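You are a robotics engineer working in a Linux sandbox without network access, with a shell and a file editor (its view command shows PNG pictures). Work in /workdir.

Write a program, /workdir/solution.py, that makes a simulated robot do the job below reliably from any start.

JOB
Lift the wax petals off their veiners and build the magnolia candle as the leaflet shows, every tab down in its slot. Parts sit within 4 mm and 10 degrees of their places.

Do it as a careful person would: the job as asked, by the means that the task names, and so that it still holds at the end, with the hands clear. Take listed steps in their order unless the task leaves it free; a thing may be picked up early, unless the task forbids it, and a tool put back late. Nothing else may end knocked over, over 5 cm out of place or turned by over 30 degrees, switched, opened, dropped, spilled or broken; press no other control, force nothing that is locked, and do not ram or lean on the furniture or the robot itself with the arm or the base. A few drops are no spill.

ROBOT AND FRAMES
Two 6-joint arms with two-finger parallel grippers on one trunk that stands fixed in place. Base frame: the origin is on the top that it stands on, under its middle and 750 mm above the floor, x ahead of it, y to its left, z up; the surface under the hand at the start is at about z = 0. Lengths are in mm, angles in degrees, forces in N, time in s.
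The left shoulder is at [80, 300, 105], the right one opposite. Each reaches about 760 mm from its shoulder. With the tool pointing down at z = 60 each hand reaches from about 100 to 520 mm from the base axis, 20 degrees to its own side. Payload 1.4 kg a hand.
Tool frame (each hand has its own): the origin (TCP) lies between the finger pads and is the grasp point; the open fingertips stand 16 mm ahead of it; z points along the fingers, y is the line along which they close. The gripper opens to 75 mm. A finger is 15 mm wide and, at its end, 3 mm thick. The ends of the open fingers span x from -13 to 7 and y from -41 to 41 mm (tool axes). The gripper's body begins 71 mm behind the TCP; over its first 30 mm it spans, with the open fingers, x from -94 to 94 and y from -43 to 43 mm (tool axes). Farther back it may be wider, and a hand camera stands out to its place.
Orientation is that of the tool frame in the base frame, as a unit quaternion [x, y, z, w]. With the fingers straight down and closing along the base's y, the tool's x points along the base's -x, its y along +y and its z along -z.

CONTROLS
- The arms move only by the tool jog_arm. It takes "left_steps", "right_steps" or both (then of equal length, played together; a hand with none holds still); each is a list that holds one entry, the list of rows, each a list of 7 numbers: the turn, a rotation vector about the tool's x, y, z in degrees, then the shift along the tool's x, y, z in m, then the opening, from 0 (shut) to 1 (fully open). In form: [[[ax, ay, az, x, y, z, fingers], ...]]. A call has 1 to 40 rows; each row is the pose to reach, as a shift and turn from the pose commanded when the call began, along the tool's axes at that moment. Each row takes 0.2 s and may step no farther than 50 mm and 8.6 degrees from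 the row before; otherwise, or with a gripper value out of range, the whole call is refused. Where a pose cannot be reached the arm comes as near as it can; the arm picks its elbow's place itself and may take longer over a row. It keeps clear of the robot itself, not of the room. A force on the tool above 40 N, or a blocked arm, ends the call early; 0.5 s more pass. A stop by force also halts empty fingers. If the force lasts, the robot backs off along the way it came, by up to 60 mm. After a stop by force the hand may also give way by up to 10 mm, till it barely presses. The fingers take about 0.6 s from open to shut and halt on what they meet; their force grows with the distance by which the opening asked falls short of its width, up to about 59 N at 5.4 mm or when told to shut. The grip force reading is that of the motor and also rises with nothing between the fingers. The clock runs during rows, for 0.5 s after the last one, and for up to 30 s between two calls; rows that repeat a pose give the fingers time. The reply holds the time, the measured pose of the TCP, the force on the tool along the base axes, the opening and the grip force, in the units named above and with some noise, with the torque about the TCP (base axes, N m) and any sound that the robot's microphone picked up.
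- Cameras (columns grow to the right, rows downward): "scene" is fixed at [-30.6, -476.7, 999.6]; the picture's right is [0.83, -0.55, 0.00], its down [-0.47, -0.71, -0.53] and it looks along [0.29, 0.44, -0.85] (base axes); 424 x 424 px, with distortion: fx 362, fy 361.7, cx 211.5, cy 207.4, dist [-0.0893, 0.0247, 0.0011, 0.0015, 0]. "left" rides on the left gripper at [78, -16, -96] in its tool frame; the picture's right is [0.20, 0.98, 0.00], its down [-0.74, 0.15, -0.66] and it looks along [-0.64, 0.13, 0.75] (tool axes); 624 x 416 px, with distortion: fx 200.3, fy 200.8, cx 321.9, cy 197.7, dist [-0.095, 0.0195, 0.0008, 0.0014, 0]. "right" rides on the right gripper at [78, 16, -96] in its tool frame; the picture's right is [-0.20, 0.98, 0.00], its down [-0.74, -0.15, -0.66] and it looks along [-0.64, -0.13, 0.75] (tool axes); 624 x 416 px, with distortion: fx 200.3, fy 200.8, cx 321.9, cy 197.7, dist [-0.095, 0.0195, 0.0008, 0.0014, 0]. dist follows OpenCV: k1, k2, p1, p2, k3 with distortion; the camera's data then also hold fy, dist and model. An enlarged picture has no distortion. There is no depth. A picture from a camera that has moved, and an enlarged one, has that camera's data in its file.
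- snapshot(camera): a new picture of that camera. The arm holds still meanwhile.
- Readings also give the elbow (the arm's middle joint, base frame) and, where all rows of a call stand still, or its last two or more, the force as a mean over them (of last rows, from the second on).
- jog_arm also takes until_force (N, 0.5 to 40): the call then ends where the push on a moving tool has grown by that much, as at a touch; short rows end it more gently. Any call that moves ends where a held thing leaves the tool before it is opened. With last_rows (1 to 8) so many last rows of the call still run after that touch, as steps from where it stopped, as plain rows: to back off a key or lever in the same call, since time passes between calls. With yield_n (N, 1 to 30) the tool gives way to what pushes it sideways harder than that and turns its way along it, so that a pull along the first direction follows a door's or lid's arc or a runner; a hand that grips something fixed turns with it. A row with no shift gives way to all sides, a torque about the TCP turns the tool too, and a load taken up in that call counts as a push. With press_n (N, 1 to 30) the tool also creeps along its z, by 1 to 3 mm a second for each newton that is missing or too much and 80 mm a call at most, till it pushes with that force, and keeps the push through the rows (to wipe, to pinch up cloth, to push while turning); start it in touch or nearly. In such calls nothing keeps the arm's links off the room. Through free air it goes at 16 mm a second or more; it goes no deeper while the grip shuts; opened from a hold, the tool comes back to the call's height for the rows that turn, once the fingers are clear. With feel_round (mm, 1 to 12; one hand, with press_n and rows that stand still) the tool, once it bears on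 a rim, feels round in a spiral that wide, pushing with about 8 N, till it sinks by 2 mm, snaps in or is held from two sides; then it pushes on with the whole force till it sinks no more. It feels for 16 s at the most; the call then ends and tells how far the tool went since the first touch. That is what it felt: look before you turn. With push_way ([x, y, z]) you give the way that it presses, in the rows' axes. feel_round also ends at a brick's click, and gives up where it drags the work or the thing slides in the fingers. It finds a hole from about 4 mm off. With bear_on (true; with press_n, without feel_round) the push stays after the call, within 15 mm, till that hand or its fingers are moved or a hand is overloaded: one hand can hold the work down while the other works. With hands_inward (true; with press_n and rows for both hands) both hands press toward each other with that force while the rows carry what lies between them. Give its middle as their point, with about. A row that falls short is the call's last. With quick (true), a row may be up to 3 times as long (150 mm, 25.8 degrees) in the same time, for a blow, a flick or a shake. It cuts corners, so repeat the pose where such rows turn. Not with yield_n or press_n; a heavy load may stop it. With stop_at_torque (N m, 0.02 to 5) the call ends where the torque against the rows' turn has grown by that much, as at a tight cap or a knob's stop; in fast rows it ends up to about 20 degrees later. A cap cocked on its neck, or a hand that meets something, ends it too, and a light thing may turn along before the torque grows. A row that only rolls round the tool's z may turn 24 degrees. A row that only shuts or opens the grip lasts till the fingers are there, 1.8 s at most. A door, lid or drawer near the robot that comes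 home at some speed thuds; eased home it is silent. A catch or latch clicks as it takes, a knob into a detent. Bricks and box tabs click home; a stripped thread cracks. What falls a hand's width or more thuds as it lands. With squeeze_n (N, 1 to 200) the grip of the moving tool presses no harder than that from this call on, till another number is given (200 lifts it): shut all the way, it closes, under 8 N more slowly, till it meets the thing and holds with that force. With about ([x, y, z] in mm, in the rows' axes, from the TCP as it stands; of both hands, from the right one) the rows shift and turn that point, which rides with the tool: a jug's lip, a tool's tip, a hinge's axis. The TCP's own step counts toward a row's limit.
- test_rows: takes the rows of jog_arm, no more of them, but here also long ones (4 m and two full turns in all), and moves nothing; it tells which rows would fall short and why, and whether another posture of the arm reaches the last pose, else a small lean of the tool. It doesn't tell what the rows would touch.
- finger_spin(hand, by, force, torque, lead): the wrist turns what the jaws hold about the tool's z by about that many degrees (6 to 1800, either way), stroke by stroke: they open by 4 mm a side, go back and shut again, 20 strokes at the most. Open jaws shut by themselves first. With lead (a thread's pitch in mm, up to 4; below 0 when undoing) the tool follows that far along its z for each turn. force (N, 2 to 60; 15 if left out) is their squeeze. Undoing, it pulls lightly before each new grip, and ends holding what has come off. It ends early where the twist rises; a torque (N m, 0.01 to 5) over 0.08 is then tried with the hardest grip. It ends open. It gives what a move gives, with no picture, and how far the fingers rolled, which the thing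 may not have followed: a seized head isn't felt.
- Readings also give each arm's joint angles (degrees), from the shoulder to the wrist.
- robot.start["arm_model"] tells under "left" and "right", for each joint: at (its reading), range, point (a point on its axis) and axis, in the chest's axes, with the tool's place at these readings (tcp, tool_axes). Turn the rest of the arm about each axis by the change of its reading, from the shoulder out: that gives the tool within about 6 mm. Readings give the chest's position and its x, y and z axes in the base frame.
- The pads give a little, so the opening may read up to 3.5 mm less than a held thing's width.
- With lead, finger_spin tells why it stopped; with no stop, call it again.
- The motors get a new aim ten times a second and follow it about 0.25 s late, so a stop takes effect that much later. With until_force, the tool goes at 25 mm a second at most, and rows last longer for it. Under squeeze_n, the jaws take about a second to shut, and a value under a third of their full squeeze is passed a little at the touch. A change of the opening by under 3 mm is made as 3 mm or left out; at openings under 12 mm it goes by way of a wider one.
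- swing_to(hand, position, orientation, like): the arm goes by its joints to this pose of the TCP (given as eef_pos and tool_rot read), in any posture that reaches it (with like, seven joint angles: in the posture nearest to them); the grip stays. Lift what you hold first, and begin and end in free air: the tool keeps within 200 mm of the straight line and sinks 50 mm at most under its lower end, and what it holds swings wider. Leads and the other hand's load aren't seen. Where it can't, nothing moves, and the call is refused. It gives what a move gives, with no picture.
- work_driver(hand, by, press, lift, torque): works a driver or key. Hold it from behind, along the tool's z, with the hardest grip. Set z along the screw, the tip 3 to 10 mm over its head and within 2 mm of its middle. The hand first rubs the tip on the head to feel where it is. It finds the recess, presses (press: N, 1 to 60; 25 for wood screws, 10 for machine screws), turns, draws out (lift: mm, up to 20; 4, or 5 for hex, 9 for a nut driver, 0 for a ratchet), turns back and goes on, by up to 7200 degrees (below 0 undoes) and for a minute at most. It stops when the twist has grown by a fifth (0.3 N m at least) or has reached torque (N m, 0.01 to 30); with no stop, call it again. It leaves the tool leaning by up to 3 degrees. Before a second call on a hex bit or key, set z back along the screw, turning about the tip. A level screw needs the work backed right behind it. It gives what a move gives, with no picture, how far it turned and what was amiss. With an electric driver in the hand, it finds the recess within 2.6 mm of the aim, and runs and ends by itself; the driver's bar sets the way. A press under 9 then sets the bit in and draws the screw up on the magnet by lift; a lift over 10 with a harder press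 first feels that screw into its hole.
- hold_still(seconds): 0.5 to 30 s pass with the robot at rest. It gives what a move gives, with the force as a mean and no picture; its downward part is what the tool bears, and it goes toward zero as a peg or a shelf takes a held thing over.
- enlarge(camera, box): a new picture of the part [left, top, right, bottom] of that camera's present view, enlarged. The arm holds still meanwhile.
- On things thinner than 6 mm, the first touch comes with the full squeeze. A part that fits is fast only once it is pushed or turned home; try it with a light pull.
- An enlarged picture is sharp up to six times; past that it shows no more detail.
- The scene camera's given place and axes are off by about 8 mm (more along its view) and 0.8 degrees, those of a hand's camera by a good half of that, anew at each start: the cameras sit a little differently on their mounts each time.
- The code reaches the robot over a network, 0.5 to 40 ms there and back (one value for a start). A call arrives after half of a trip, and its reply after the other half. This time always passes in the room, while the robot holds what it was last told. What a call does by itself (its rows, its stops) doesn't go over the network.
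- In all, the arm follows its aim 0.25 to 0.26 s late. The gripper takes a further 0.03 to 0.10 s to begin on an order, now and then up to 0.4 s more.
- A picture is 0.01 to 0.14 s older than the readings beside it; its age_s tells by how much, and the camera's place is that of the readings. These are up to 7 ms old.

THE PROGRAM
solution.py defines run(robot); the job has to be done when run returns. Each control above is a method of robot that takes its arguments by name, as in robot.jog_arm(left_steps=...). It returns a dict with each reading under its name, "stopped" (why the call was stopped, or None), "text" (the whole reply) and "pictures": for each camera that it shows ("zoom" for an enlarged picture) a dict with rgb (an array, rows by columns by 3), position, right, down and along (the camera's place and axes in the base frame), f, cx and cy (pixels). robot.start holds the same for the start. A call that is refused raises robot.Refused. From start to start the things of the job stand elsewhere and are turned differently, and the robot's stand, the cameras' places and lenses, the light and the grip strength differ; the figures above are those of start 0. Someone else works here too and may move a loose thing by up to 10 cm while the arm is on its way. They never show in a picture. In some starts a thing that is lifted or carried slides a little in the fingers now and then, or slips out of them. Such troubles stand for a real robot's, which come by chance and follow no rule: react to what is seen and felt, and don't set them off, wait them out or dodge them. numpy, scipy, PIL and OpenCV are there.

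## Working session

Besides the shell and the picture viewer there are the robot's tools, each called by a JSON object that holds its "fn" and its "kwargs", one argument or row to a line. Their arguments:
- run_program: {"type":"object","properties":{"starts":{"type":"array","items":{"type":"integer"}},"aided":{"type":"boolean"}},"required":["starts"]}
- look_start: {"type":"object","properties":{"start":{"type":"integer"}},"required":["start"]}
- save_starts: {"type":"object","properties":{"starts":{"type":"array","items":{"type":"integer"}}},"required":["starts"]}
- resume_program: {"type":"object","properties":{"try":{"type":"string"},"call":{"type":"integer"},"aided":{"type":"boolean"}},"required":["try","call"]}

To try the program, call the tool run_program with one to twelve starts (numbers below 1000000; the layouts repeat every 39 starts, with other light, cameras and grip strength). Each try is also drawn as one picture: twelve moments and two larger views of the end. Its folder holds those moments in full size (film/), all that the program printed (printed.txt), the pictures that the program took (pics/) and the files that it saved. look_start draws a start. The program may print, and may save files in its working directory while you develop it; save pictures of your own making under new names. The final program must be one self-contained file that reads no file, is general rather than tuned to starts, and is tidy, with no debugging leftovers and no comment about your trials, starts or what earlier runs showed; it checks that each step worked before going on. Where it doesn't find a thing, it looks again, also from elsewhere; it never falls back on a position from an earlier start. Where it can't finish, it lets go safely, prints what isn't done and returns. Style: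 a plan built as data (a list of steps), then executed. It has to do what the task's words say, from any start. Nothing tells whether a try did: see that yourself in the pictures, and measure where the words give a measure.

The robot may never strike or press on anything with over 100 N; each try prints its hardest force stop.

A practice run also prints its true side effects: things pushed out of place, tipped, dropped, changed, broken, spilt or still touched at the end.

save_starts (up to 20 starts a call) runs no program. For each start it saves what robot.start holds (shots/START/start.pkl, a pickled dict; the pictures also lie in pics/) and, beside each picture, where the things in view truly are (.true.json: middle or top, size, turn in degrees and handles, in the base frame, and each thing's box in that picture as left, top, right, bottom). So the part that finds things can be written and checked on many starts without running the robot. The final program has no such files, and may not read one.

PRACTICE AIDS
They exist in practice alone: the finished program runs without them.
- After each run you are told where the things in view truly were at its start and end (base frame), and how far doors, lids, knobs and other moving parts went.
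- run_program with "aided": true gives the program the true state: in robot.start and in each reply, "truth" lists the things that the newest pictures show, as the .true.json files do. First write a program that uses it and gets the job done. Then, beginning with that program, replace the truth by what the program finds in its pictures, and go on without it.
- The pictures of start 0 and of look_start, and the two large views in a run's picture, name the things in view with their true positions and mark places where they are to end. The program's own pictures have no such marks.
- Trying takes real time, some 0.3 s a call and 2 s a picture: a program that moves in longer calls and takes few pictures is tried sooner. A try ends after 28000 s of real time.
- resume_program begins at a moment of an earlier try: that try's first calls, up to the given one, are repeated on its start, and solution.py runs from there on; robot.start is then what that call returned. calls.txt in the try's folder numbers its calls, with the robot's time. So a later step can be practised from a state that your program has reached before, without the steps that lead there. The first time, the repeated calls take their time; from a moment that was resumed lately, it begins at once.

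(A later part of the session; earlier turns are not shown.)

```bash
cd /workdir && cat parts/i_building.py
```

```text
# ---------------------------------------------------------------- handling the parts

SQUEEZE = 12.0
HOVER = 28.0
TOOL = np.eye(4)


def seating_error(kind, slot, T):
    """How far a part at T on the base stands above its seat, and lies off it in mm and in degrees."""
    error = inv(standing(kind, slot)) @ T
    turn = angle_between(error[:3, 2], UP) if kind is HEART else np.degrees(norm(to_twist(error)[:3]))
    foot, middle = (apply(error, point) - point for point in (kind.foot, kind.middle))
    return foot[2], norm(middle), turn


def sits_well(part):
    height, shift, turn = seating_error(part.kind, part.slot, part.estimate.pose)
    return part.estimate.score > 0.3 and height < 2 and shift < 3.5 and turn < 7


def grasping_pose(kind, T, grasp, spin, height=0.0):
    """The tool that far over its grasp on a part at T, its fingertips clear of the table."""
    floor = min(apply(T, kind.mesh.vertices)[:, 2].min(), 3)
    return raised(T @ spin @ grasp.pose, height + above_table(T @ spin @ grasp.pose, grasp, floor))


class Builder(Workplace):
    """Takes parts, carries them and seats them."""

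    def __init__(self, robot):
        super().__init__(robot)
        self.held = self.grasp = self.grip = None       # the part in hand, the grasp meant, and the part's pose in it
        self.flower = self.target = self.planner = None     # the base as the hand sees it, and the seat aimed at
        self.failures, self.missed = [], []     # (place, arm, grasp) that came to nothing, and places not reached

    def taken(self, kind):
        return frozenset(part.slot for part in self.seated(kind))

    def load(self):
        return apply(self.grip.pose, self.held.kind.mesh.vertices[::3])

    def resting_places(self, kind):
        """Poses in which a part could be set down, on open table within reach."""
        heights = self.obstacles(self.arm).heights
        heights[disc(self.base[:3, 3], 90)] = TALL
        room = cv2.distanceTransform(np.uint8(heights == 0), cv2.DIST_L2, 5) * CELL
        spots, appeal = [], np.minimum(room, 70) - norm(CELL_CENTRES - self.base[:2, 3]) / 10
        appeal[(room < 48) | (CELL_CENTRES[..., 0] < 130)] = -np.inf
        while len(spots) < 12 and appeal.max() > -np.inf:
            spots.append(np.r_[CELL_CENTRES.reshape(-1, 2)[appeal.argmax()], 0])
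            appeal[disc(spots[-1], 70)] = -np.inf
        R = np.concatenate([rot("z", np.arange(0, 360, 30 if tilt else 360)) @ rot("y", tilt) for tilt in kind.rest_tilts])
        return np.concatenate([resting(kind, R, spot) for spot in spots])

    def replan(self, kind):
        self.planner = Planner(kind, self.base, self.resting_places(kind),
                               {arm: self.obstacles(arm) for arm in self.arms},
                               {arm: self.obstacles(arm, self.seated()) for arm in self.arms})

    def doubt(self, part, arm, grasp):
        """Cost of taking a part in a way that is like one that has failed."""
        place = apply(self.placed(part), part.kind.middle)
        return sum(0.3 + (other_arm is arm) * (0.5 + 1.2 * (angle_between(grasp.pose[:3, 0], other.pose[:3, 0]) < 30))
                   for spot, other_arm, other in self.failures if norm(spot - place) < 25)

    def options(self, kind):
        """(cost, part, arm, grasp, turn about the part's axis) for each way to take the next part."""
        planner, taken, grasps = self.planner, self.taken(kind), GRASPS[kind]
        cost, slot, costs = planner.restanding(taken)
        for part in self.seated(kind):
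            if not sits_well(part):
                cost, slot = -np.inf, part.slot
                costs = planner.work[taken - {slot}][..., slot] + planner.taking
        if cost < planner.adding(taken) - 0.01:
            part = next(part for part in self.seated(kind) if part.slot == slot)
            return [(costs[a, g], part, arm, grasp,
                     SPINS[kind][slot_cost(planner.flower_maps[arm], kind, self.base, grasp)[1][slot]])
                    for a, arm in enumerate(self.arms) for g, grasp in enumerate(grasps)]
        onward, options = planner.taking + np.minimum(planner.values(taken)[0], 400), []
        for part, (a, arm) in itertools.product(self.loose(kind), enumerate(self.arms)):
            obstacles = self.obstacles(arm, [part])
            for g, grasp in enumerate(grasps):
                cost, spin = table_cost(obstacles, kind, part.estimate.pose[None], grasp)
                options.append((cost[0] + onward[a, g], part, arm, grasp, SPINS[kind][spin[0]]))
        return options

    def choose(self, kind):
        """The cheapest of the options to which there is a free way."""
        self.replan(kind)
        options = [option for option in self.options(kind) if option[0] < np.inf]
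        options.sort(key=lambda option: option[0] + self.doubt(*option[1:4]) + 0.3 * (option[2] is not self.arm))
        for _, part, arm, grasp, spin in options[:25]:
            if self.reachable(arm, grasping_pose(kind, self.placed(part), grasp, spin, HOVER), grasp.opening):
                return part, arm, grasp, spin
        for part in self.loose(kind):
            part.inspected = False
        raise Setback(f"no {kind.name} can be taken")

    def fetch(self, kind):
        for _ in range(3):
            if self.missing(kind):
                self.search(kind)
            for part in [part for part in self.loose(kind) if not part.inspected]:
                self.inspect(part, twice=self.doubt(part, None, None) > 0)
            if not self.missing(kind) and all(part.inspected for part in self.loose(kind)):
                break
        part, arm, grasp, spin = self.choose(kind)
        self.failures.append((apply(self.placed(part), kind.middle), arm, grasp))
        self.use(arm)
        if part.slot is None:
            self.pick_up(part, grasp, spin)
        else:
            self.draw_out(part, grasp, spin)
        self.failures.pop()

    def pick_up(self, part, grasp, spin):
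        arm = self.arm
        tool = lambda height: grasping_pose(part.kind, part.estimate.pose, grasp, spin, height)
        arm.opening, part.inspected = grasp.opening, False
        self.travel(arm.solve(tool(HOVER)))
        for height, degrees, mm in ((9, 2, 3), (0, 0.4, 0.7)):
            self.measure(part, degrees, mm)
            arm.move(TOOL, tool(height))
            arm.expect(TOOL, tool(height), 8)
        arm.settle(TOOL, tool(0), [2, 2, 2, 1.2, 1.2, 0.7], tries=4)
        arm.expect(TOOL, tool(0), 3.5)
        self.close_on(part, grasp, part.estimate.pose)

    def draw_out(self, part, grasp, spin):
        arm = self.arm
        arm.opening, self.flower = grasp.width + 7, guess(self.base, 1, 2.5, BASE_MIDDLE)
        self.travel(arm.solve(raised(self.placed(part) @ spin @ grasp.pose, HOVER)))
        for height in (12, 4, 0):
            self.see_flower(apply(self.flower.pose @ part.estimate.pose, part.kind.mesh.vertices))
            goal = raised(self.flower.pose @ part.estimate.pose @ spin @ grasp.pose, height)
            arm.move(TOOL, goal)
            arm.settle(TOOL, goal, [1.5, 1.5, 1.5, 0.7, 0.7, 1])
        self.close_on(part, grasp, self.flower.pose @ part.estimate.pose)

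    def close_on(self, part, grasp, T):
        """Shuts the fingers on a part at T, lifts it and measures how it is held."""
        arm = self.arm
        self.grasp, self.grip = grasp, guess(inv(arm.tool()) @ T, 2, 1.5, part.kind.middle)
        arm.set_fingers(0, squeeze_n=SQUEEZE)
        if self.slipped() or not -5 < arm.width - grasp.width < 3:
            raise Setback(f"the fingers missed the {part.kind.name}")
        self.parts.remove(part)
        self.held, self.missed = part, []
        arm.follow(self.obstacles(arm).lifted(arm.q, HOVER, self.load()), pace=7)
        self.see_held(close_view(arm, apply(arm.tool(), self.load()), 14), part.kind.mesh, 6, self.bodies())

    def slipped(self):
        return self.arm.width < 0.45 * self.grasp.width

    def see_held(self, picture, mesh, degrees, others):
        """Measures the held part, which should have moved between the pads by no more than about that much."""
        arm, kind = self.arm, self.held.kind
        if self.slipped():
            raise Setback(f"the {kind.name} has slipped from the fingers")
        cover, best = cover_of(picture, others), None
        for swing, slack in [(0, degrees)] + [(swing, 10) for swing in (0, -14, 14, -28, 28, -45, 45)]:
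            prior = Estimate(pose(rot("y", swing), [0, 0, 10]) @ pose(at=[0, 0, -10]) @ self.grip.pose, self.grip.cov)
            prior = prior.loosened([slack / 2, slack, slack / 2], slack / 3, inv(prior.pose)[:3, 3])
            fit = track(picture, [(mesh, TOOL)], Estimate(arm.tool() @ prior.pose, prior.cov), cover, search_steps(slack))
            best = fit if best is None or fit.score > max(best.score + 0.12, 0.45) else best
            if best.score > 0.6:
                break
        if best.score < 0.3:
            raise Setback(f"the {kind.name} can't be made out between the fingers")
        self.grip = Estimate(inv(arm.tool()) @ best.pose, best.cov, best.score)

    def crowns(self, but=None):
        return [(part.kind.crown, self.flower.pose @ part.estimate.pose) for part in self.seated() if part is not but]

    def see_flower(self, also):
        """Measures the base by its own edges and by the parts in it, in a picture that also shows these points."""
        arm, flower = self.arm, self.flower
        rim = apply(flower.pose, rot("z", np.arange(0, 360, 45))[:, :, 0] * 50 + BASE_MIDDLE)
        picture = close_view(arm, np.r_[rim, also], 8)
        marks = [(part.kind.crown, part.estimate.pose) for part in self.seated() if sits_well(part)]
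        others = [(part.kind.crown, flower.pose @ part.estimate.pose) for part in self.seated() if not sits_well(part)]
        others += [(self.held.kind.mesh, arm.tool() @ self.grip.pose)] if self.held else []
        fit = track(picture, BASE_BODY + marks, flower.loosened(0.4, 1, BASE_MIDDLE), cover_of(picture, others),
                    search_steps(3 * (flower.score == 0)))
        if fit.score < 0.25:
            raise Setback("the flower can't be made out")
        self.flower = fit
        return picture

    def deliver(self, for_slots=True):
        """Takes the held part to the best place to which there is a free way: a slot, or the table."""
        arm, kind = self.arm, self.held.kind
        grasp = Grasp(inv(self.grip.pose), arm.width, self.grasp.opening, 8, 0, for_slots and self.grasp.for_slots)
        for slot, goal in self.planner.destinations(arm, grasp, self.taken(kind), self.missed):
            if self.reachable(arm, raised(goal @ grasp.pose, HOVER), arm.width, self.load()):
                self.missed.append(apply(goal, kind.middle))
                return self.set_down(goal, grasp) if slot is None else self.insert(slot, goal)
        raise Setback(f"there is nowhere to put the {kind.name} as it is held")

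    def set_down(self, goal, grasp):
        arm, kind = self.arm, self.held.kind
        tool = raised(goal @ grasp.pose, max(1.0, above_table(goal @ grasp.pose, grasp)))
        self.travel(arm.solve(raised(goal @ grasp.pose, HOVER)), self.load())
        arm.move(TOOL, tool, pace=6)
        arm.settle(TOOL, tool, [3, 3, 3, 3, 3, 0.8], tries=3)
        self.let_go(grasp.opening, guess(goal, 8, 4, kind.middle), None)
        if angle_between(tool[:3, 2], -UP) > 55:
            arm.move(TOOL, tool @ pose(at=[0, 0, -25]), pace=4)
        self.rise(pace=7)

    def let_go(self, opening, estimate, slot):
        part, self.held = self.held, None
        part.estimate, part.slot = estimate, slot
        self.parts.append(part)
        self.arm.set_fingers(opening)

    def rise(self, pace):
        arm = self.arm
        arm.follow(self.obstacles(arm).lifted(arm.q, HOVER, self.load() if self.held else None), pace)

    def foot(self):
        """The end of the held part's tab, in the tool frame."""
        return self.grip.pose @ pose(at=self.held.kind.foot)

    def over_mouth(self, height, outward=0.0):
        return self.flower.pose @ self.target @ pose(at=self.held.kind.foot + [outward, 0, SLOT_DEPTH + height])

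    def height(self):
        """Of the tab's end over the slot's mouth."""
        return (inv(self.over_mouth(0)) @ self.arm.tool() @ self.foot())[2, 3]

    def look(self, mesh):
        self.see_held(self.see_flower(apply(self.arm.tool(), self.load())), mesh, 2, self.crowns())

    def insert(self, slot, seat):
        """Lines the tab up over the slot by sight, enters it, pushes it to the bottom and lets go."""
        arm, part = self.arm, self.held
        self.flower, self.target = guess(self.base, 1, 2.5, BASE_MIDDLE), inv(self.base) @ seat
        q = arm.solve(raised(seat @ inv(self.grip.pose), HOVER))
        self.travel(([q] + self.obstacles(arm).lifted(q, 40 * bool(self.seated()), self.load()))[-1], self.load())
        for height in (16, 4)[not self.seated():]:
            self.look(part.kind.mesh)
            arm.move(self.foot(), self.over_mouth(height))
        if not any(self.enter(outward) for outward in (0, 0.8, -0.8)):
            raise Setback(f"the {part.kind.name} didn't enter its slot")
        self.push_home()
        self.let_go(arm.width + 6, Estimate(inv(self.flower.pose) @ arm.tool() @ self.grip.pose, self.grip.cov), slot)
        self.rise(pace=7)
        if self.check_seated([part]):
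            self.review([part])

    def enter(self, outward):
        """Lines the tab up and lowers it by the shoulder alone, which keeps it on course; says whether it went in."""
        arm, kind, tolerance = self.arm, self.held.kind, np.array([1.5, 1.5, 2, 0.45, 0.45, 1.2])
        for attempt in range(5):
            self.look(kind.mesh)
            rate = arm.rates(self.foot())[3:, 1]
            start = pose(at=rate * np.clip(self.height(), 2.5, 5) / rate[2]) @ self.over_mouth(0, outward)
            if (abs(arm.miss(self.foot(), start)) <= tolerance * (1.3 + 0.2 * attempt)).all():
                break
            arm.settle(self.foot(), start, tolerance)
        arm.follow([arm.q - np.eye(6)[1] * (self.height() + 4) / rate[2]], pace=3, rest=1)
        self.look(kind.crown)
        if -2.8 < self.height() < -0.6:
            arm.move(self.foot(), self.over_mouth(-6), pace=3)
            self.look(kind.crown)
        if self.height() > -2.8:
            arm.move(self.foot(), self.over_mouth(4, outward), pace=4)
            return False
        return True

    def push_home(self):
        kind = self.held.kind
        for beyond, left in ((1, 1), (1.5, 1.2), (2.5, 1.8), (3.5, 2.5)):
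            self.arm.move(self.foot(), self.over_mouth(-SLOT_DEPTH - beyond), pace=3)
            self.look(kind.crown)
            if self.height() < left - SLOT_DEPTH:
                return
        raise Setback(f"the {kind.name} won't go down in its slot")

    def check_seated(self, parts):
        """Measures how these parts stand on the base; returns those that aren't seen to sit well."""
        picture = self.see_flower(np.concatenate([apply(self.flower.pose @ part.estimate.pose, part.kind.mesh.vertices)
                                                  for part in parts]))
        for part in parts:
            kind, cover = part.kind, cover_of(picture, self.crowns(part))
            priors = [guess(self.flower.pose @ standing(kind, part.slot), 1.5, 0.7, kind.foot),
                      guess(self.flower.pose @ part.estimate.pose, 5, 2.5, kind.foot)]
            near, far = (track(picture, [(kind.crown, TOOL)], prior, cover, search_steps(3)) for prior in priors)
            fit = far if far.score > max(near.score + 0.12, 0.45) else near
            part.estimate = Estimate(inv(self.flower.pose) @ fit.pose, fit.cov, fit.score)
            if sits_well(part):
                part.estimate.pose = standing(kind, part.slot)
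        return [part for part in parts if not sits_well(part)]

    def review(self, parts):
        """Looks at seated parts from several sides until each is seen to sit well; forgets those that are gone."""
        best = {part: Estimate(part.estimate.pose, part.estimate.cov) for part in parts}
        for aside in ((-60, 0), (0, 90), (0, -90)):
            self.view(apply(self.base, BASE_MIDDLE), (200, 250, 300), aside)
            self.flower = guess(self.base, 1, 2.5, BASE_MIDDLE)
            parts = self.check_seated(parts)
            best = {part: max(best[part], part.estimate, key=lambda fit: fit.score) for part in parts}
            if not parts:
                return
        for part in parts:
            part.estimate = best[part]
            if part.estimate.score < 0.3:
                self.parts.remove(part)

    def seat(self, kind, count):
        """Moves parts of this kind until that many of them sit well in their slots."""
        for _ in range(8):
            if not self.held and len(self.seated(kind)) >= count and all(map(sits_well, self.seated(kind))):
                return
            if not self.held:
                self.fetch(kind)
            self.deliver()
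        raise Setback(f"the {kind.name} is still not seated")

    def check_layers(self, *kinds):
        """Looks the flower over, and seats anew what has come out of place."""
        if not self.held:
            self.review(self.seated())
        for kind in sorted(kinds, key=lambda kind: not (self.held and self.held.kind is kind)):
            self.seat(kind, len(SLOTS[kind]))

    def back_off(self):
        """After a setback: gives up a hold that has failed, and takes the hand up into free air."""
        arm = self.arm
        if self.held:
            arm.set_fingers(0)
            self.held = None if self.slipped() else self.held
        if not self.held and arm.opening == 0:
            arm.set_fingers(self.grasp.opening)
        self.rise(pace=10)

    def clear_hands(self):
        if self.held:
            self.deliver(for_slots=False)
        self.park()


# ---------------------------------------------------------------- the plan

@dataclass
class Step:
    name: str
    action: object
    arguments: tuple = ()
    tries: int = 3


def seating_steps(kind):
    total = len(SLOTS[kind])
    return [Step(f"seat {kind.name} {count} of {total}", Builder.seat, (kind, count), tries=12)
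            for count in range(1, total + 1)]


PLAN = [
    Step("fold the arms out of the way", Builder.fold_arms),
    Step("find the flower base", Builder.locate_base),
    Step("calibrate the nearer arm", Builder.calibrate_arm, (0,)),
    Step("calibrate the farther arm", Builder.calibrate_arm, (1,)),
    Step("survey the farther arm's side", Builder.survey, (1,)),
    Step("survey the nearer arm's side", Builder.survey, (0,)),
    *seating_steps(WHITE),
    Step("check the white petals", Builder.check_layers, (WHITE,), tries=8),
    *seating_steps(HEART),
    *seating_steps(PINK),
    Step("check the whole flower", Builder.check_layers, (WHITE, HEART, PINK), tries=8),
    Step("take the hands clear", Builder.clear_hands),
]


def carry_out(builder, step):
    """Tries a step until it works; says whether it did."""
    for attempt in range(step.tries):
        try:
            if attempt:
                builder.back_off()
            step.action(builder, *step.arguments)
            return True
        except Setback as setback:
            print(f"{step.name}: {setback}")
    return False


def run(robot):
    builder = Builder(robot)
    for done, step in enumerate(PLAN):
        if not carry_out(builder, step):
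            carry_out(builder, Step("back off", Builder.back_off))
            carry_out(builder, PLAN[-1])
            print("Not done: " + "; ".join(step.name for step in PLAN[done:-1]))
            return
    print("The magnolia candle is built.")
```

```bash
cd /workdir && cat parts/d_shapes.py parts/e_vision.py
```

```text
# ---------------------------------------------------------------- shapes

class Mesh:
    """Closed tubes, each given as a stack of rings. Its tint is the colour mix in which it stands out."""

    def __init__(self, tubes, tint=(0, 0, 0), roughness=0.12):
        self.tint, self.roughness, faces, first = np.array(tint, float), roughness, [], 0
        self.vertices = np.concatenate([rings.reshape(-1, 3) for rings in tubes])
        for rings in tubes:
            index = first + np.arange(rings[..., 0].size).reshape(rings.shape[:2])
            turned, j = np.roll(index, -1, 1), np.arange(rings.shape[1] // 2 - 1)
            walls = np.stack([index[:-1], turned[:-1], turned[1:], index[1:]], -1).reshape(-1, 4)
            cap = np.c_[j, j + 1, -2 - j, -1 - j]
            quads = np.r_[walls, index[0][cap][:, ::-1], index[-1][cap]]
            triangles = np.r_[quads[:, :3], quads[:, [0, 2, 3]]]
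            outward = np.linalg.det(self.vertices[triangles]).sum() > 0
            faces.append(triangles if outward else triangles[:, ::-1])
            first += index.size
        self.faces = np.concatenate(faces)
        a, b, c = self.vertices[self.faces.T]
        self.normals = np.cross(b - a, c - a)
        self.levels = (self.normals * a).sum(1)
        self.edges = np.stack([self.faces, np.roll(self.faces, -1, 1)], -1).reshape(-1, 2)
        pairs = np.lexsort(np.sort(self.edges, 1).T).reshape(-1, 2)
        self.neighbours = np.zeros(len(self.edges), int)
        self.neighbours[pairs] = pairs[:, ::-1] // 3

    def facing(self, eye):
        return self.normals @ eye > self.levels

    def outline(self, eye):
        """Points of the outline seen from eye, its directions there, and the tint of each."""
        front = self.facing(eye)
        start, end = self.vertices[self.edges[np.repeat(front, 3) & ~front[self.neighbours]].T]
        seen_length = np.cumsum(norm(np.cross(end - start, unit(start - eye))))
        share = np.interp(np.arange(0.7, seen_length[-1], OUTLINE_STEP), np.r_[0, seen_length],
                          np.arange(len(start) + 1))
        k = share.astype(int)
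        way = (end - start)[k]
        return start[k] + (share - k)[:, None] * way, unit(way), np.tile(self.tint, (len(k), 1))


def round_rings(profile, sides=24):
    circle = rot("z", np.arange(sides) * 360 / sides)[:, :, 0]
    return np.array([radius * circle + height * UP for radius, height in profile])


def box_rings(sections):
    """Rings from sections given as x from, x to, y from, y to, z."""
    return np.array([[[a, c, z], [b, c, z], [b, d, z], [a, d, z]] for a, b, c, d, z in sections], float)


OUTLINE_STEP = 1.5
BLADE_KNOTS = np.array([0, .07, .15, .25, .35, .45, .55, .65, .75, .83, .9, .95, .985, 1])
BLADE_RINGS = np.r_[0, .035, .07, .11, np.arange(.15, .86, .05), .88, .91, .935, .955, .972, .985, .995]


def blade_rings(length, leans, root, half_widths, cups, across=9):
    """A blade that rises from its root along z and leans toward x, its rims cupped inward."""
    along = np.linspace(0, 1, 201)
    lean = np.radians(CubicSpline(np.linspace(0, 1, len(leans)), leans)(along))
    heading = np.c_[np.sin(lean), 0 * lean, np.cos(lean)]
    spine = [root[0], 0, root[1]] + (np.cumsum(heading, 0) - (heading + heading[0]) / 2) * length / 200
    pick = np.round(BLADE_RINGS * 200).astype(int)
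    inward = np.cross(heading[pick], [0, 1, 0])[:, None]
    width, cup = (CubicSpline(-np.sqrt(1 - BLADE_KNOTS), np.r_[values, 0])(-np.sqrt(1 - BLADE_RINGS))[:, None, None]
                  for values in (half_widths, cups))
    v = np.linspace(-1, 1, across)[:, None]
    middle = spine[pick, None] + inward * cup * v ** 2 + width * v * [0, 1, 0]
    return np.concatenate([middle + 1.45 * inward, (middle - 1.45 * inward)[:, ::-1]], 1)


def tab_rings(length, half_thickness, half_width):
    x, y = half_thickness, half_width
    return box_rings([(-x, x, 1 - y, y - 1, -length), (-x, x, -y, y, 2 - length),
                      (-x, x, -y, y, -length / 2), (-x, x, -y, y, 0)])


@dataclass(eq=False, repr=False)
class Kind:
    """A sort of part. Its origin is at the top of its tab, and z points up when it is seated."""
    name: str
    body: np.ndarray
    tab: np.ndarray
    tint: tuple
    rest_tilts: tuple           # how it tilts about y on the table, as a rule and when it is overturned
    other_attitudes: list       # (tilt, roll) in which it may be found where something props it
    seated_lean: float          # how far it leans outward in its slot
    roughness: float = 0.12     # how far its real outline strays from this model

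    def __post_init__(self):
        self.mesh = Mesh([self.body, self.tab], self.tint, self.roughness)
        self.crown = Mesh([self.body], self.tint, self.roughness)
        self.whole = [(self.mesh, np.eye(4))]
        self.middle = (self.body.max((0, 1)) + self.body.min((0, 1))) / 2
        self.inner = (self.body[:, ::3] + self.body.mean(1, keepdims=True)).reshape(-1, 3) / 2
        self.foot = self.tab[0].mean(0)
        rings = np.concatenate([np.linspace(a, b, int(norm(b - a).max() / 4) + 1, endpoint=False)
                                for a, b in zip(self.body, self.body[1:])] + [self.body[-1:]])
        self.skin = np.r_[rings, (rings + np.roll(rings, 1, 1)) / 2].reshape(-1, 3)
        R = rot("y", self.rest_tilts[0])
        self.usual_height = R[2] @ self.middle - (self.mesh.vertices @ R[2]).min()


WHITE = Kind(
    "white petal",
    blade_rings(length=69.4, leans=(40.97, 62.56, 65.09, 46.09), root=(-0.94, -1.12),
                half_widths=(3.54, 10.41, 15.43, 20.67, 24.61, 27.12, 28.15, 27.79, 25.74, 22.57, 18.13, 13.27, 7.29),
                cups=(-0.27, 1.14, 2.52, 3.6, 5.55, 7.68, 8.02, 7.04, 6.63, 5.44, 3.4, 1.56, 0.3)),
    tab_rings(13.54, 1.82, 5.0), tint=(1, -0.8, 0), rest_tilts=(39.4, -152), seated_lean=4.2,
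    other_attitudes=[(2, 0), (20, 0), (55, 0), (30, -30), (30, 30), (-130, 0), (-170, 0), (-150, -30), (-150, 30)])
PINK = Kind(
    "pink petal",
    blade_rings(length=59.77, leans=(10.99, 39.61, 43.67, 25.72), root=(-1.25, -2.76),
                half_widths=(5.21, 5.46, 7.63, 11.45, 15.31, 18.38, 20.01, 19.94, 18.47, 16.17, 12.94, 9.46, 5.11),
                cups=(-1.01, -0.18, -0.04, 0, 0.96, 3.15, 4.24, 3.58, 3.66, 3.28, 1.99, 0.79, 0.15)),
    tab_rings(12.6, 1.76, 5.0), tint=(0.7, -1, 0.4), rest_tilts=(59.8, -131), seated_lean=4.2,
    other_attitudes=[(2, 0), (40, 0), (75, 0), (50, -30), (50, 30), (-110, 0), (-150, 0), (-130, -30), (-130, 30)])
HEART = Kind(
    "heart", round_rings([(9.47, 0), (10.94, 5.87), (10.94, 25.05), (6.47, 31.1)]),
    round_rings([(4.9, -12.9), (5.9, -11.9), (5.9, 0)]), tint=(0.8, 0, -0.8), rest_tilts=(0, 90), seated_lean=0,
    other_attitudes=[(30, 0), (60, 0), (115, 0)], roughness=0.3)

OUTER_SLOTS = [pose(rot("z", a), rot("z", a) @ [32, 0, 28]) for a in range(36, 360, 72)]
INNER_SLOTS = [pose(rot("z", a), rot("z", a) @ [18, 0, 36]) for a in range(0, 360, 72)]
CENTRE_HOLE = pose(at=(0, 0, 36))
SLOT_HALF_SIZE, CHAMFER = np.array([2.22, 5.32, 0]), 1.22


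class FlowerBase(Mesh):
    """The base, known by the mouths of its slots and the rims of its lower tier and its dish."""

    def __init__(self):
        super().__init__([round_rings([(62, 0), (62, 12), (40, 13), (39, 27), (24, 27), (23, 35)])])
        mouth = [(n, u) for n in ([1, 0, 0], [-1, 0, 0]) for u in (-.7, -.35, 0, .35, .7)]
        mouth += [(n, u) for n in ([0, 1, 0], [0, -1, 0]) for u in (-.4, .4)]
        normals = np.array([n for n, _ in mouth], float)
        points = SLOT_HALF_SIZE * (normals + np.cross(UP, normals) * [[u] for _, u in mouth]) - CHAMFER * UP
        slots = np.array(OUTER_SLOTS + INNER_SLOTS)
        self.mouths = apply(slots, points).reshape(-1, 3)
        self.mouth_normals = (normals @ slots[:, :3, :3].transpose(0, 2, 1)).reshape(-1, 3)

    def outline(self, eye):
        sight, out = unit(eye - self.mouths), rot("z", np.arange(0, 360, 4))[:, :, 0]
        clear = ((UP - self.mouth_normals) * sight).sum(1) > 0.42
        edges = [(self.mouths, self.mouth_normals, clear, (0, -0.6, 0))]
        for radius, height, fillet, tint in ((40.12, 28, 1.3, (0, 1, -1)), (62, 14, 2.2, (-1, 1.5, -1))):
            centres = out * (radius - fillet) + (height - fillet) * UP
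            sight = unit(eye - centres)
            lean = (sight * out).sum(1, keepdims=True)
            sign = 1 if radius < 50 else -1
            edges.append((centres + fillet * unit(out * sight[:, 2:] - lean * UP), out, lean[:, 0] < -0.05,
                          sign * np.array(tint)))
        edges.append((out * 40.12 + 14 * UP, out, out @ eye - 40.12 > 0.1 * norm(eye), (0, 1, -1)))
        return (np.concatenate([points[seen] for points, _, seen, _ in edges]),
                np.concatenate([np.cross(UP, normals[seen]) for _, normals, seen, _ in edges]),
                np.concatenate([np.tile(tint, (seen.sum(), 1)) for _, _, seen, tint in edges]))


BASE = FlowerBase()


def finger_mesh(width, sections=FINGER):
    rings = np.array([[[a, c, z], [b - 0.7, c, z], [b, c + 0.7, z], [b, d - 0.7, z], [b - 0.7, d, z], [a, d, z]]
                      for z, a, b, c, d in sections]) + [0, width / 2, 0]
    return Mesh([rings, rings * [1, -1, 1]], (0, -1, 0))


# ---------------------------------------------------------------- vision

@dataclass
class Estimate:
    """A pose, the covariance of a twist in its own frame, and the share of its outline that was found."""
    pose: np.ndarray
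    cov: np.ndarray
    score: float = 0.0

    def loosened(self, degrees, mm, about=(0, 0, 0)):
        """The same, less sure by turns and shifts along the base axes about a point of the body."""
        carry = adjoint(pose(self.pose[:3, :3].T, about))
        return Estimate(self.pose, self.cov + carry @ spread(degrees, mm) @ carry.T, self.score)


def guess(T, degrees, mm, about=(0, 0, 0)):
    return Estimate(T, np.zeros((6, 6))).loosened(degrees, mm, about)


def sample(image, uv, interpolation=cv2.INTER_LINEAR):
    flat = uv.reshape(-1, 2).astype(np.float32)
    padded = np.resize(flat, (len(flat) // 1000 + 1, 1000, 2))
    values = cv2.remap(image, padded, None, interpolation)
    return values.reshape((-1,) + image.shape[2:])[:len(flat)].reshape(uv.shape[:-1] + image.shape[2:])


class Picture:
    """A picture from a hand's camera; it is placed by that arm's present calibration."""

    def __init__(self, arm, data):
        self.arm, self.q, self.width, self.rgb = arm, arm.q, arm.width, data.get("rgb")
        self.focal = np.array([data["f"], data.get("fy", data["f"])])
        self.centre = np.array([data["cx"], data["cy"]])
        self.distortion = np.array(data.get("dist", np.zeros(5)), float)
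        self.size = np.array(self.rgb.shape[1::-1])

    @property
    def camera(self):
        return self.arm.tool(self.q) @ self.arm.mount

    def pixels(self, local):
        """Where points in the camera's frame show in the picture."""
        flat = local[..., :2] / np.maximum(local[..., 2:], 1.0)
        if self.distortion.any():
            r2 = np.minimum((flat ** 2).sum(-1, keepdims=True), 6)
            flat = flat * (1 + self.distortion[0] * r2 + self.distortion[1] * r2 ** 2)
        return flat * self.focal + self.centre

    def project(self, points):
        return self.pixels(apply(inv(self.camera), points))

    def inside(self, uv, border=0):
        return ((uv >= border) & (uv <= self.size - 1 - border)).all(-1)

    def lookup(self, image, points):
        return sample(image, self.project(points), cv2.INTER_NEAREST)

    def at_height(self, uv, height):
        """The points at a given height that show at these pixels."""
        flat = ((np.reshape(uv, (-1, 1, 2)) - self.centre) / self.focal)
        flat = cv2.undistortPoints(flat, np.eye(3), self.distortion)[:, 0]
        camera = self.camera
        rays = np.c_[flat, np.ones(len(flat))] @ camera[:3, :3].T
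        return camera[:3, 3] + rays * (height - camera[2, 3]) / np.minimum(rays[:, 2:], -1e-3)

    def hand(self):
        return finger_mesh(self.width), self.arm.tool(self.q)

    def depths(self, bodies, behind=None):
        """Distance to the nearest of the (mesh, pose) pairs at each pixel."""
        image, corners, view = np.full(self.size[::-1], 1e4, np.float32), [np.zeros((0, 3, 3))], inv(self.camera)
        for mesh, T in bodies:
            corners.append(apply(view @ T, mesh.vertices)[mesh.faces[mesh.facing(inv(view @ T)[:3, 3])]])
        corners = np.concatenate(corners)
        uv = self.pixels(corners)
        shown = (corners[..., 2].min(1) > 10) & (uv.max(1) > 0).all(1) & (uv.min(1) < self.size).all(1)
        depth, uv = corners[shown, :, 2].mean(1), np.round(uv[shown] * 16).astype(np.int32)
        for k in np.argsort(-depth):
            cv2.fillConvexPoly(image, uv[k], float(depth[k]), cv2.LINE_8, 4)
        return image if behind is None else np.minimum(image, behind)


def find_edges(picture, uv, normals, tints, reach):
    """Offset in pixels along each normal to the best edge within reach, and that edge's contrast."""
    step = max(0.5, reach / 14)
    offsets = step * np.arange(-int(reach / step) - 4, int(reach / step) + 5)
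    line = uv[:, None] + offsets[:, None] * normals[:, None]
    aside = (normals[:, None, ::-1] * [1, -1]) * max(1.0, step)
    colours = sum(sample(picture.rgb, line + k * aside) * picture.arm.balance for k in (-1, 0, 1)) / 3
    light = colours.mean(2)
    profile = (colours * tints[:, None]).sum(2) / (0.6 * light + 0.4 * light.mean(1, keepdims=True) + 20)
    fall = -gaussian_filter1d(profile, max(0.8 / step, 0.8), axis=1, order=1) * max(2 / step, 2)
    k = (fall * np.exp(-0.35 * (offsets / reach) ** 2))[:, 3:-3].argmax(1) + 3
    before, peak, after = (fall[np.arange(len(k)), k + i] for i in (-1, 0, 1))
    between = np.clip(0.5 * (before - after) / np.minimum(before - 2 * peak + after, -1e-9), -1, 1)
    return offsets[k] + step * between, peak * (peak >= np.maximum(before, after))


def visible_outline(picture, body, T, cover):
    """The outline of a body (meshes with poses) at pose T, without what it hides itself or cover hides."""
    view = inv(picture.camera) @ T
    parts = []
    for mesh, P in body:
        points, ways, tints = mesh.outline(inv(view @ P)[:3, 3])
        parts.append((apply(P, points), ways @ P[:3, :3].T, tints, np.full(len(points), mesh is BASE)))
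    points, ways, tints, engraved = map(np.concatenate, zip(*parts))
    uv, normals, depth = outline_in_picture(picture, view, points, ways)
    own = picture.depths([(mesh, T @ P) for mesh, P in body if mesh is not BASE])
    beyond = sample(own, uv + 2.5 * normals, cv2.INTER_NEAREST)
    outer = np.where(engraved, beyond > depth, beyond > depth + 15)
    seen = picture.inside(uv, 4) & (sample(cover, uv, cv2.INTER_NEAREST) > depth - 2)
    return points[outer & seen], ways[outer & seen], tints[outer & seen], outer.sum()


def outline_in_picture(picture, view, points, ways):
    local = apply(view, points)
    uv = picture.pixels(local)
    way = unit(picture.pixels(local + 0.1 * ways @ view[:3, :3].T) - uv)
    return uv, way[:, ::-1] * [-1, 1], local[:, 2]


def cover_of(picture, others=()):
    """Depths of the fingers and of other bodies, a little widened."""
    return cv2.erode(picture.depths([picture.hand(), *others]), np.ones((11, 11), np.uint8))


def track(picture, body, prior, cover, reaches=(4, 2.5, 1.5, 0.8, 0.6)):
    """Fits a body's outline to the edges in an enlarged picture, searching within each reach (mm) in turn."""
    T, prior_weight = prior.pose, np.linalg.inv(prior.cov)
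    for turn, reach in enumerate(reaches):
        if turn % 2 == 0:
            points, ways, tints, whole = visible_outline(picture, body, T, cover)
            if len(points) < 12:
                return Estimate(prior.pose, prior.cov)
        view = inv(picture.camera) @ T
        uv, normals, depth = outline_in_picture(picture, view, points, ways)
        scale = picture.focal[0] / depth
        offsets, contrast = find_edges(picture, uv, normals, tints, max(reach * np.median(scale), 2))
        gradient = np.c_[normals, -(normals * (uv - picture.centre)).sum(1) / picture.focal[0]] @ view[:3, :3]
        J, gaps, step = np.c_[np.cross(points, gradient), gradient], offsets / scale, np.zeros(6)
        trust, noise = np.clip(contrast / 0.04 - 0.5, 0, 1), max(reach / 4, body[0][0].roughness, 0.4 / np.median(scale))
        for _ in range(5):
            agreement = trust / (1 + ((gaps - J @ step) / noise) ** 2)
            weighted = J.T * agreement / (3 * noise) ** 2
            information = weighted @ J + prior_weight
            step = np.linalg.solve(information, weighted @ gaps + prior_weight @ to_twist(inv(T) @ prior.pose))
        T = T @ from_twist(step)
    found = trust * np.exp(-0.5 * ((gaps - J @ step) / (2 * noise)) ** 2)
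    return Estimate(T, np.linalg.inv(information), found.sum() / max(len(points), 0.4 * whole))
```

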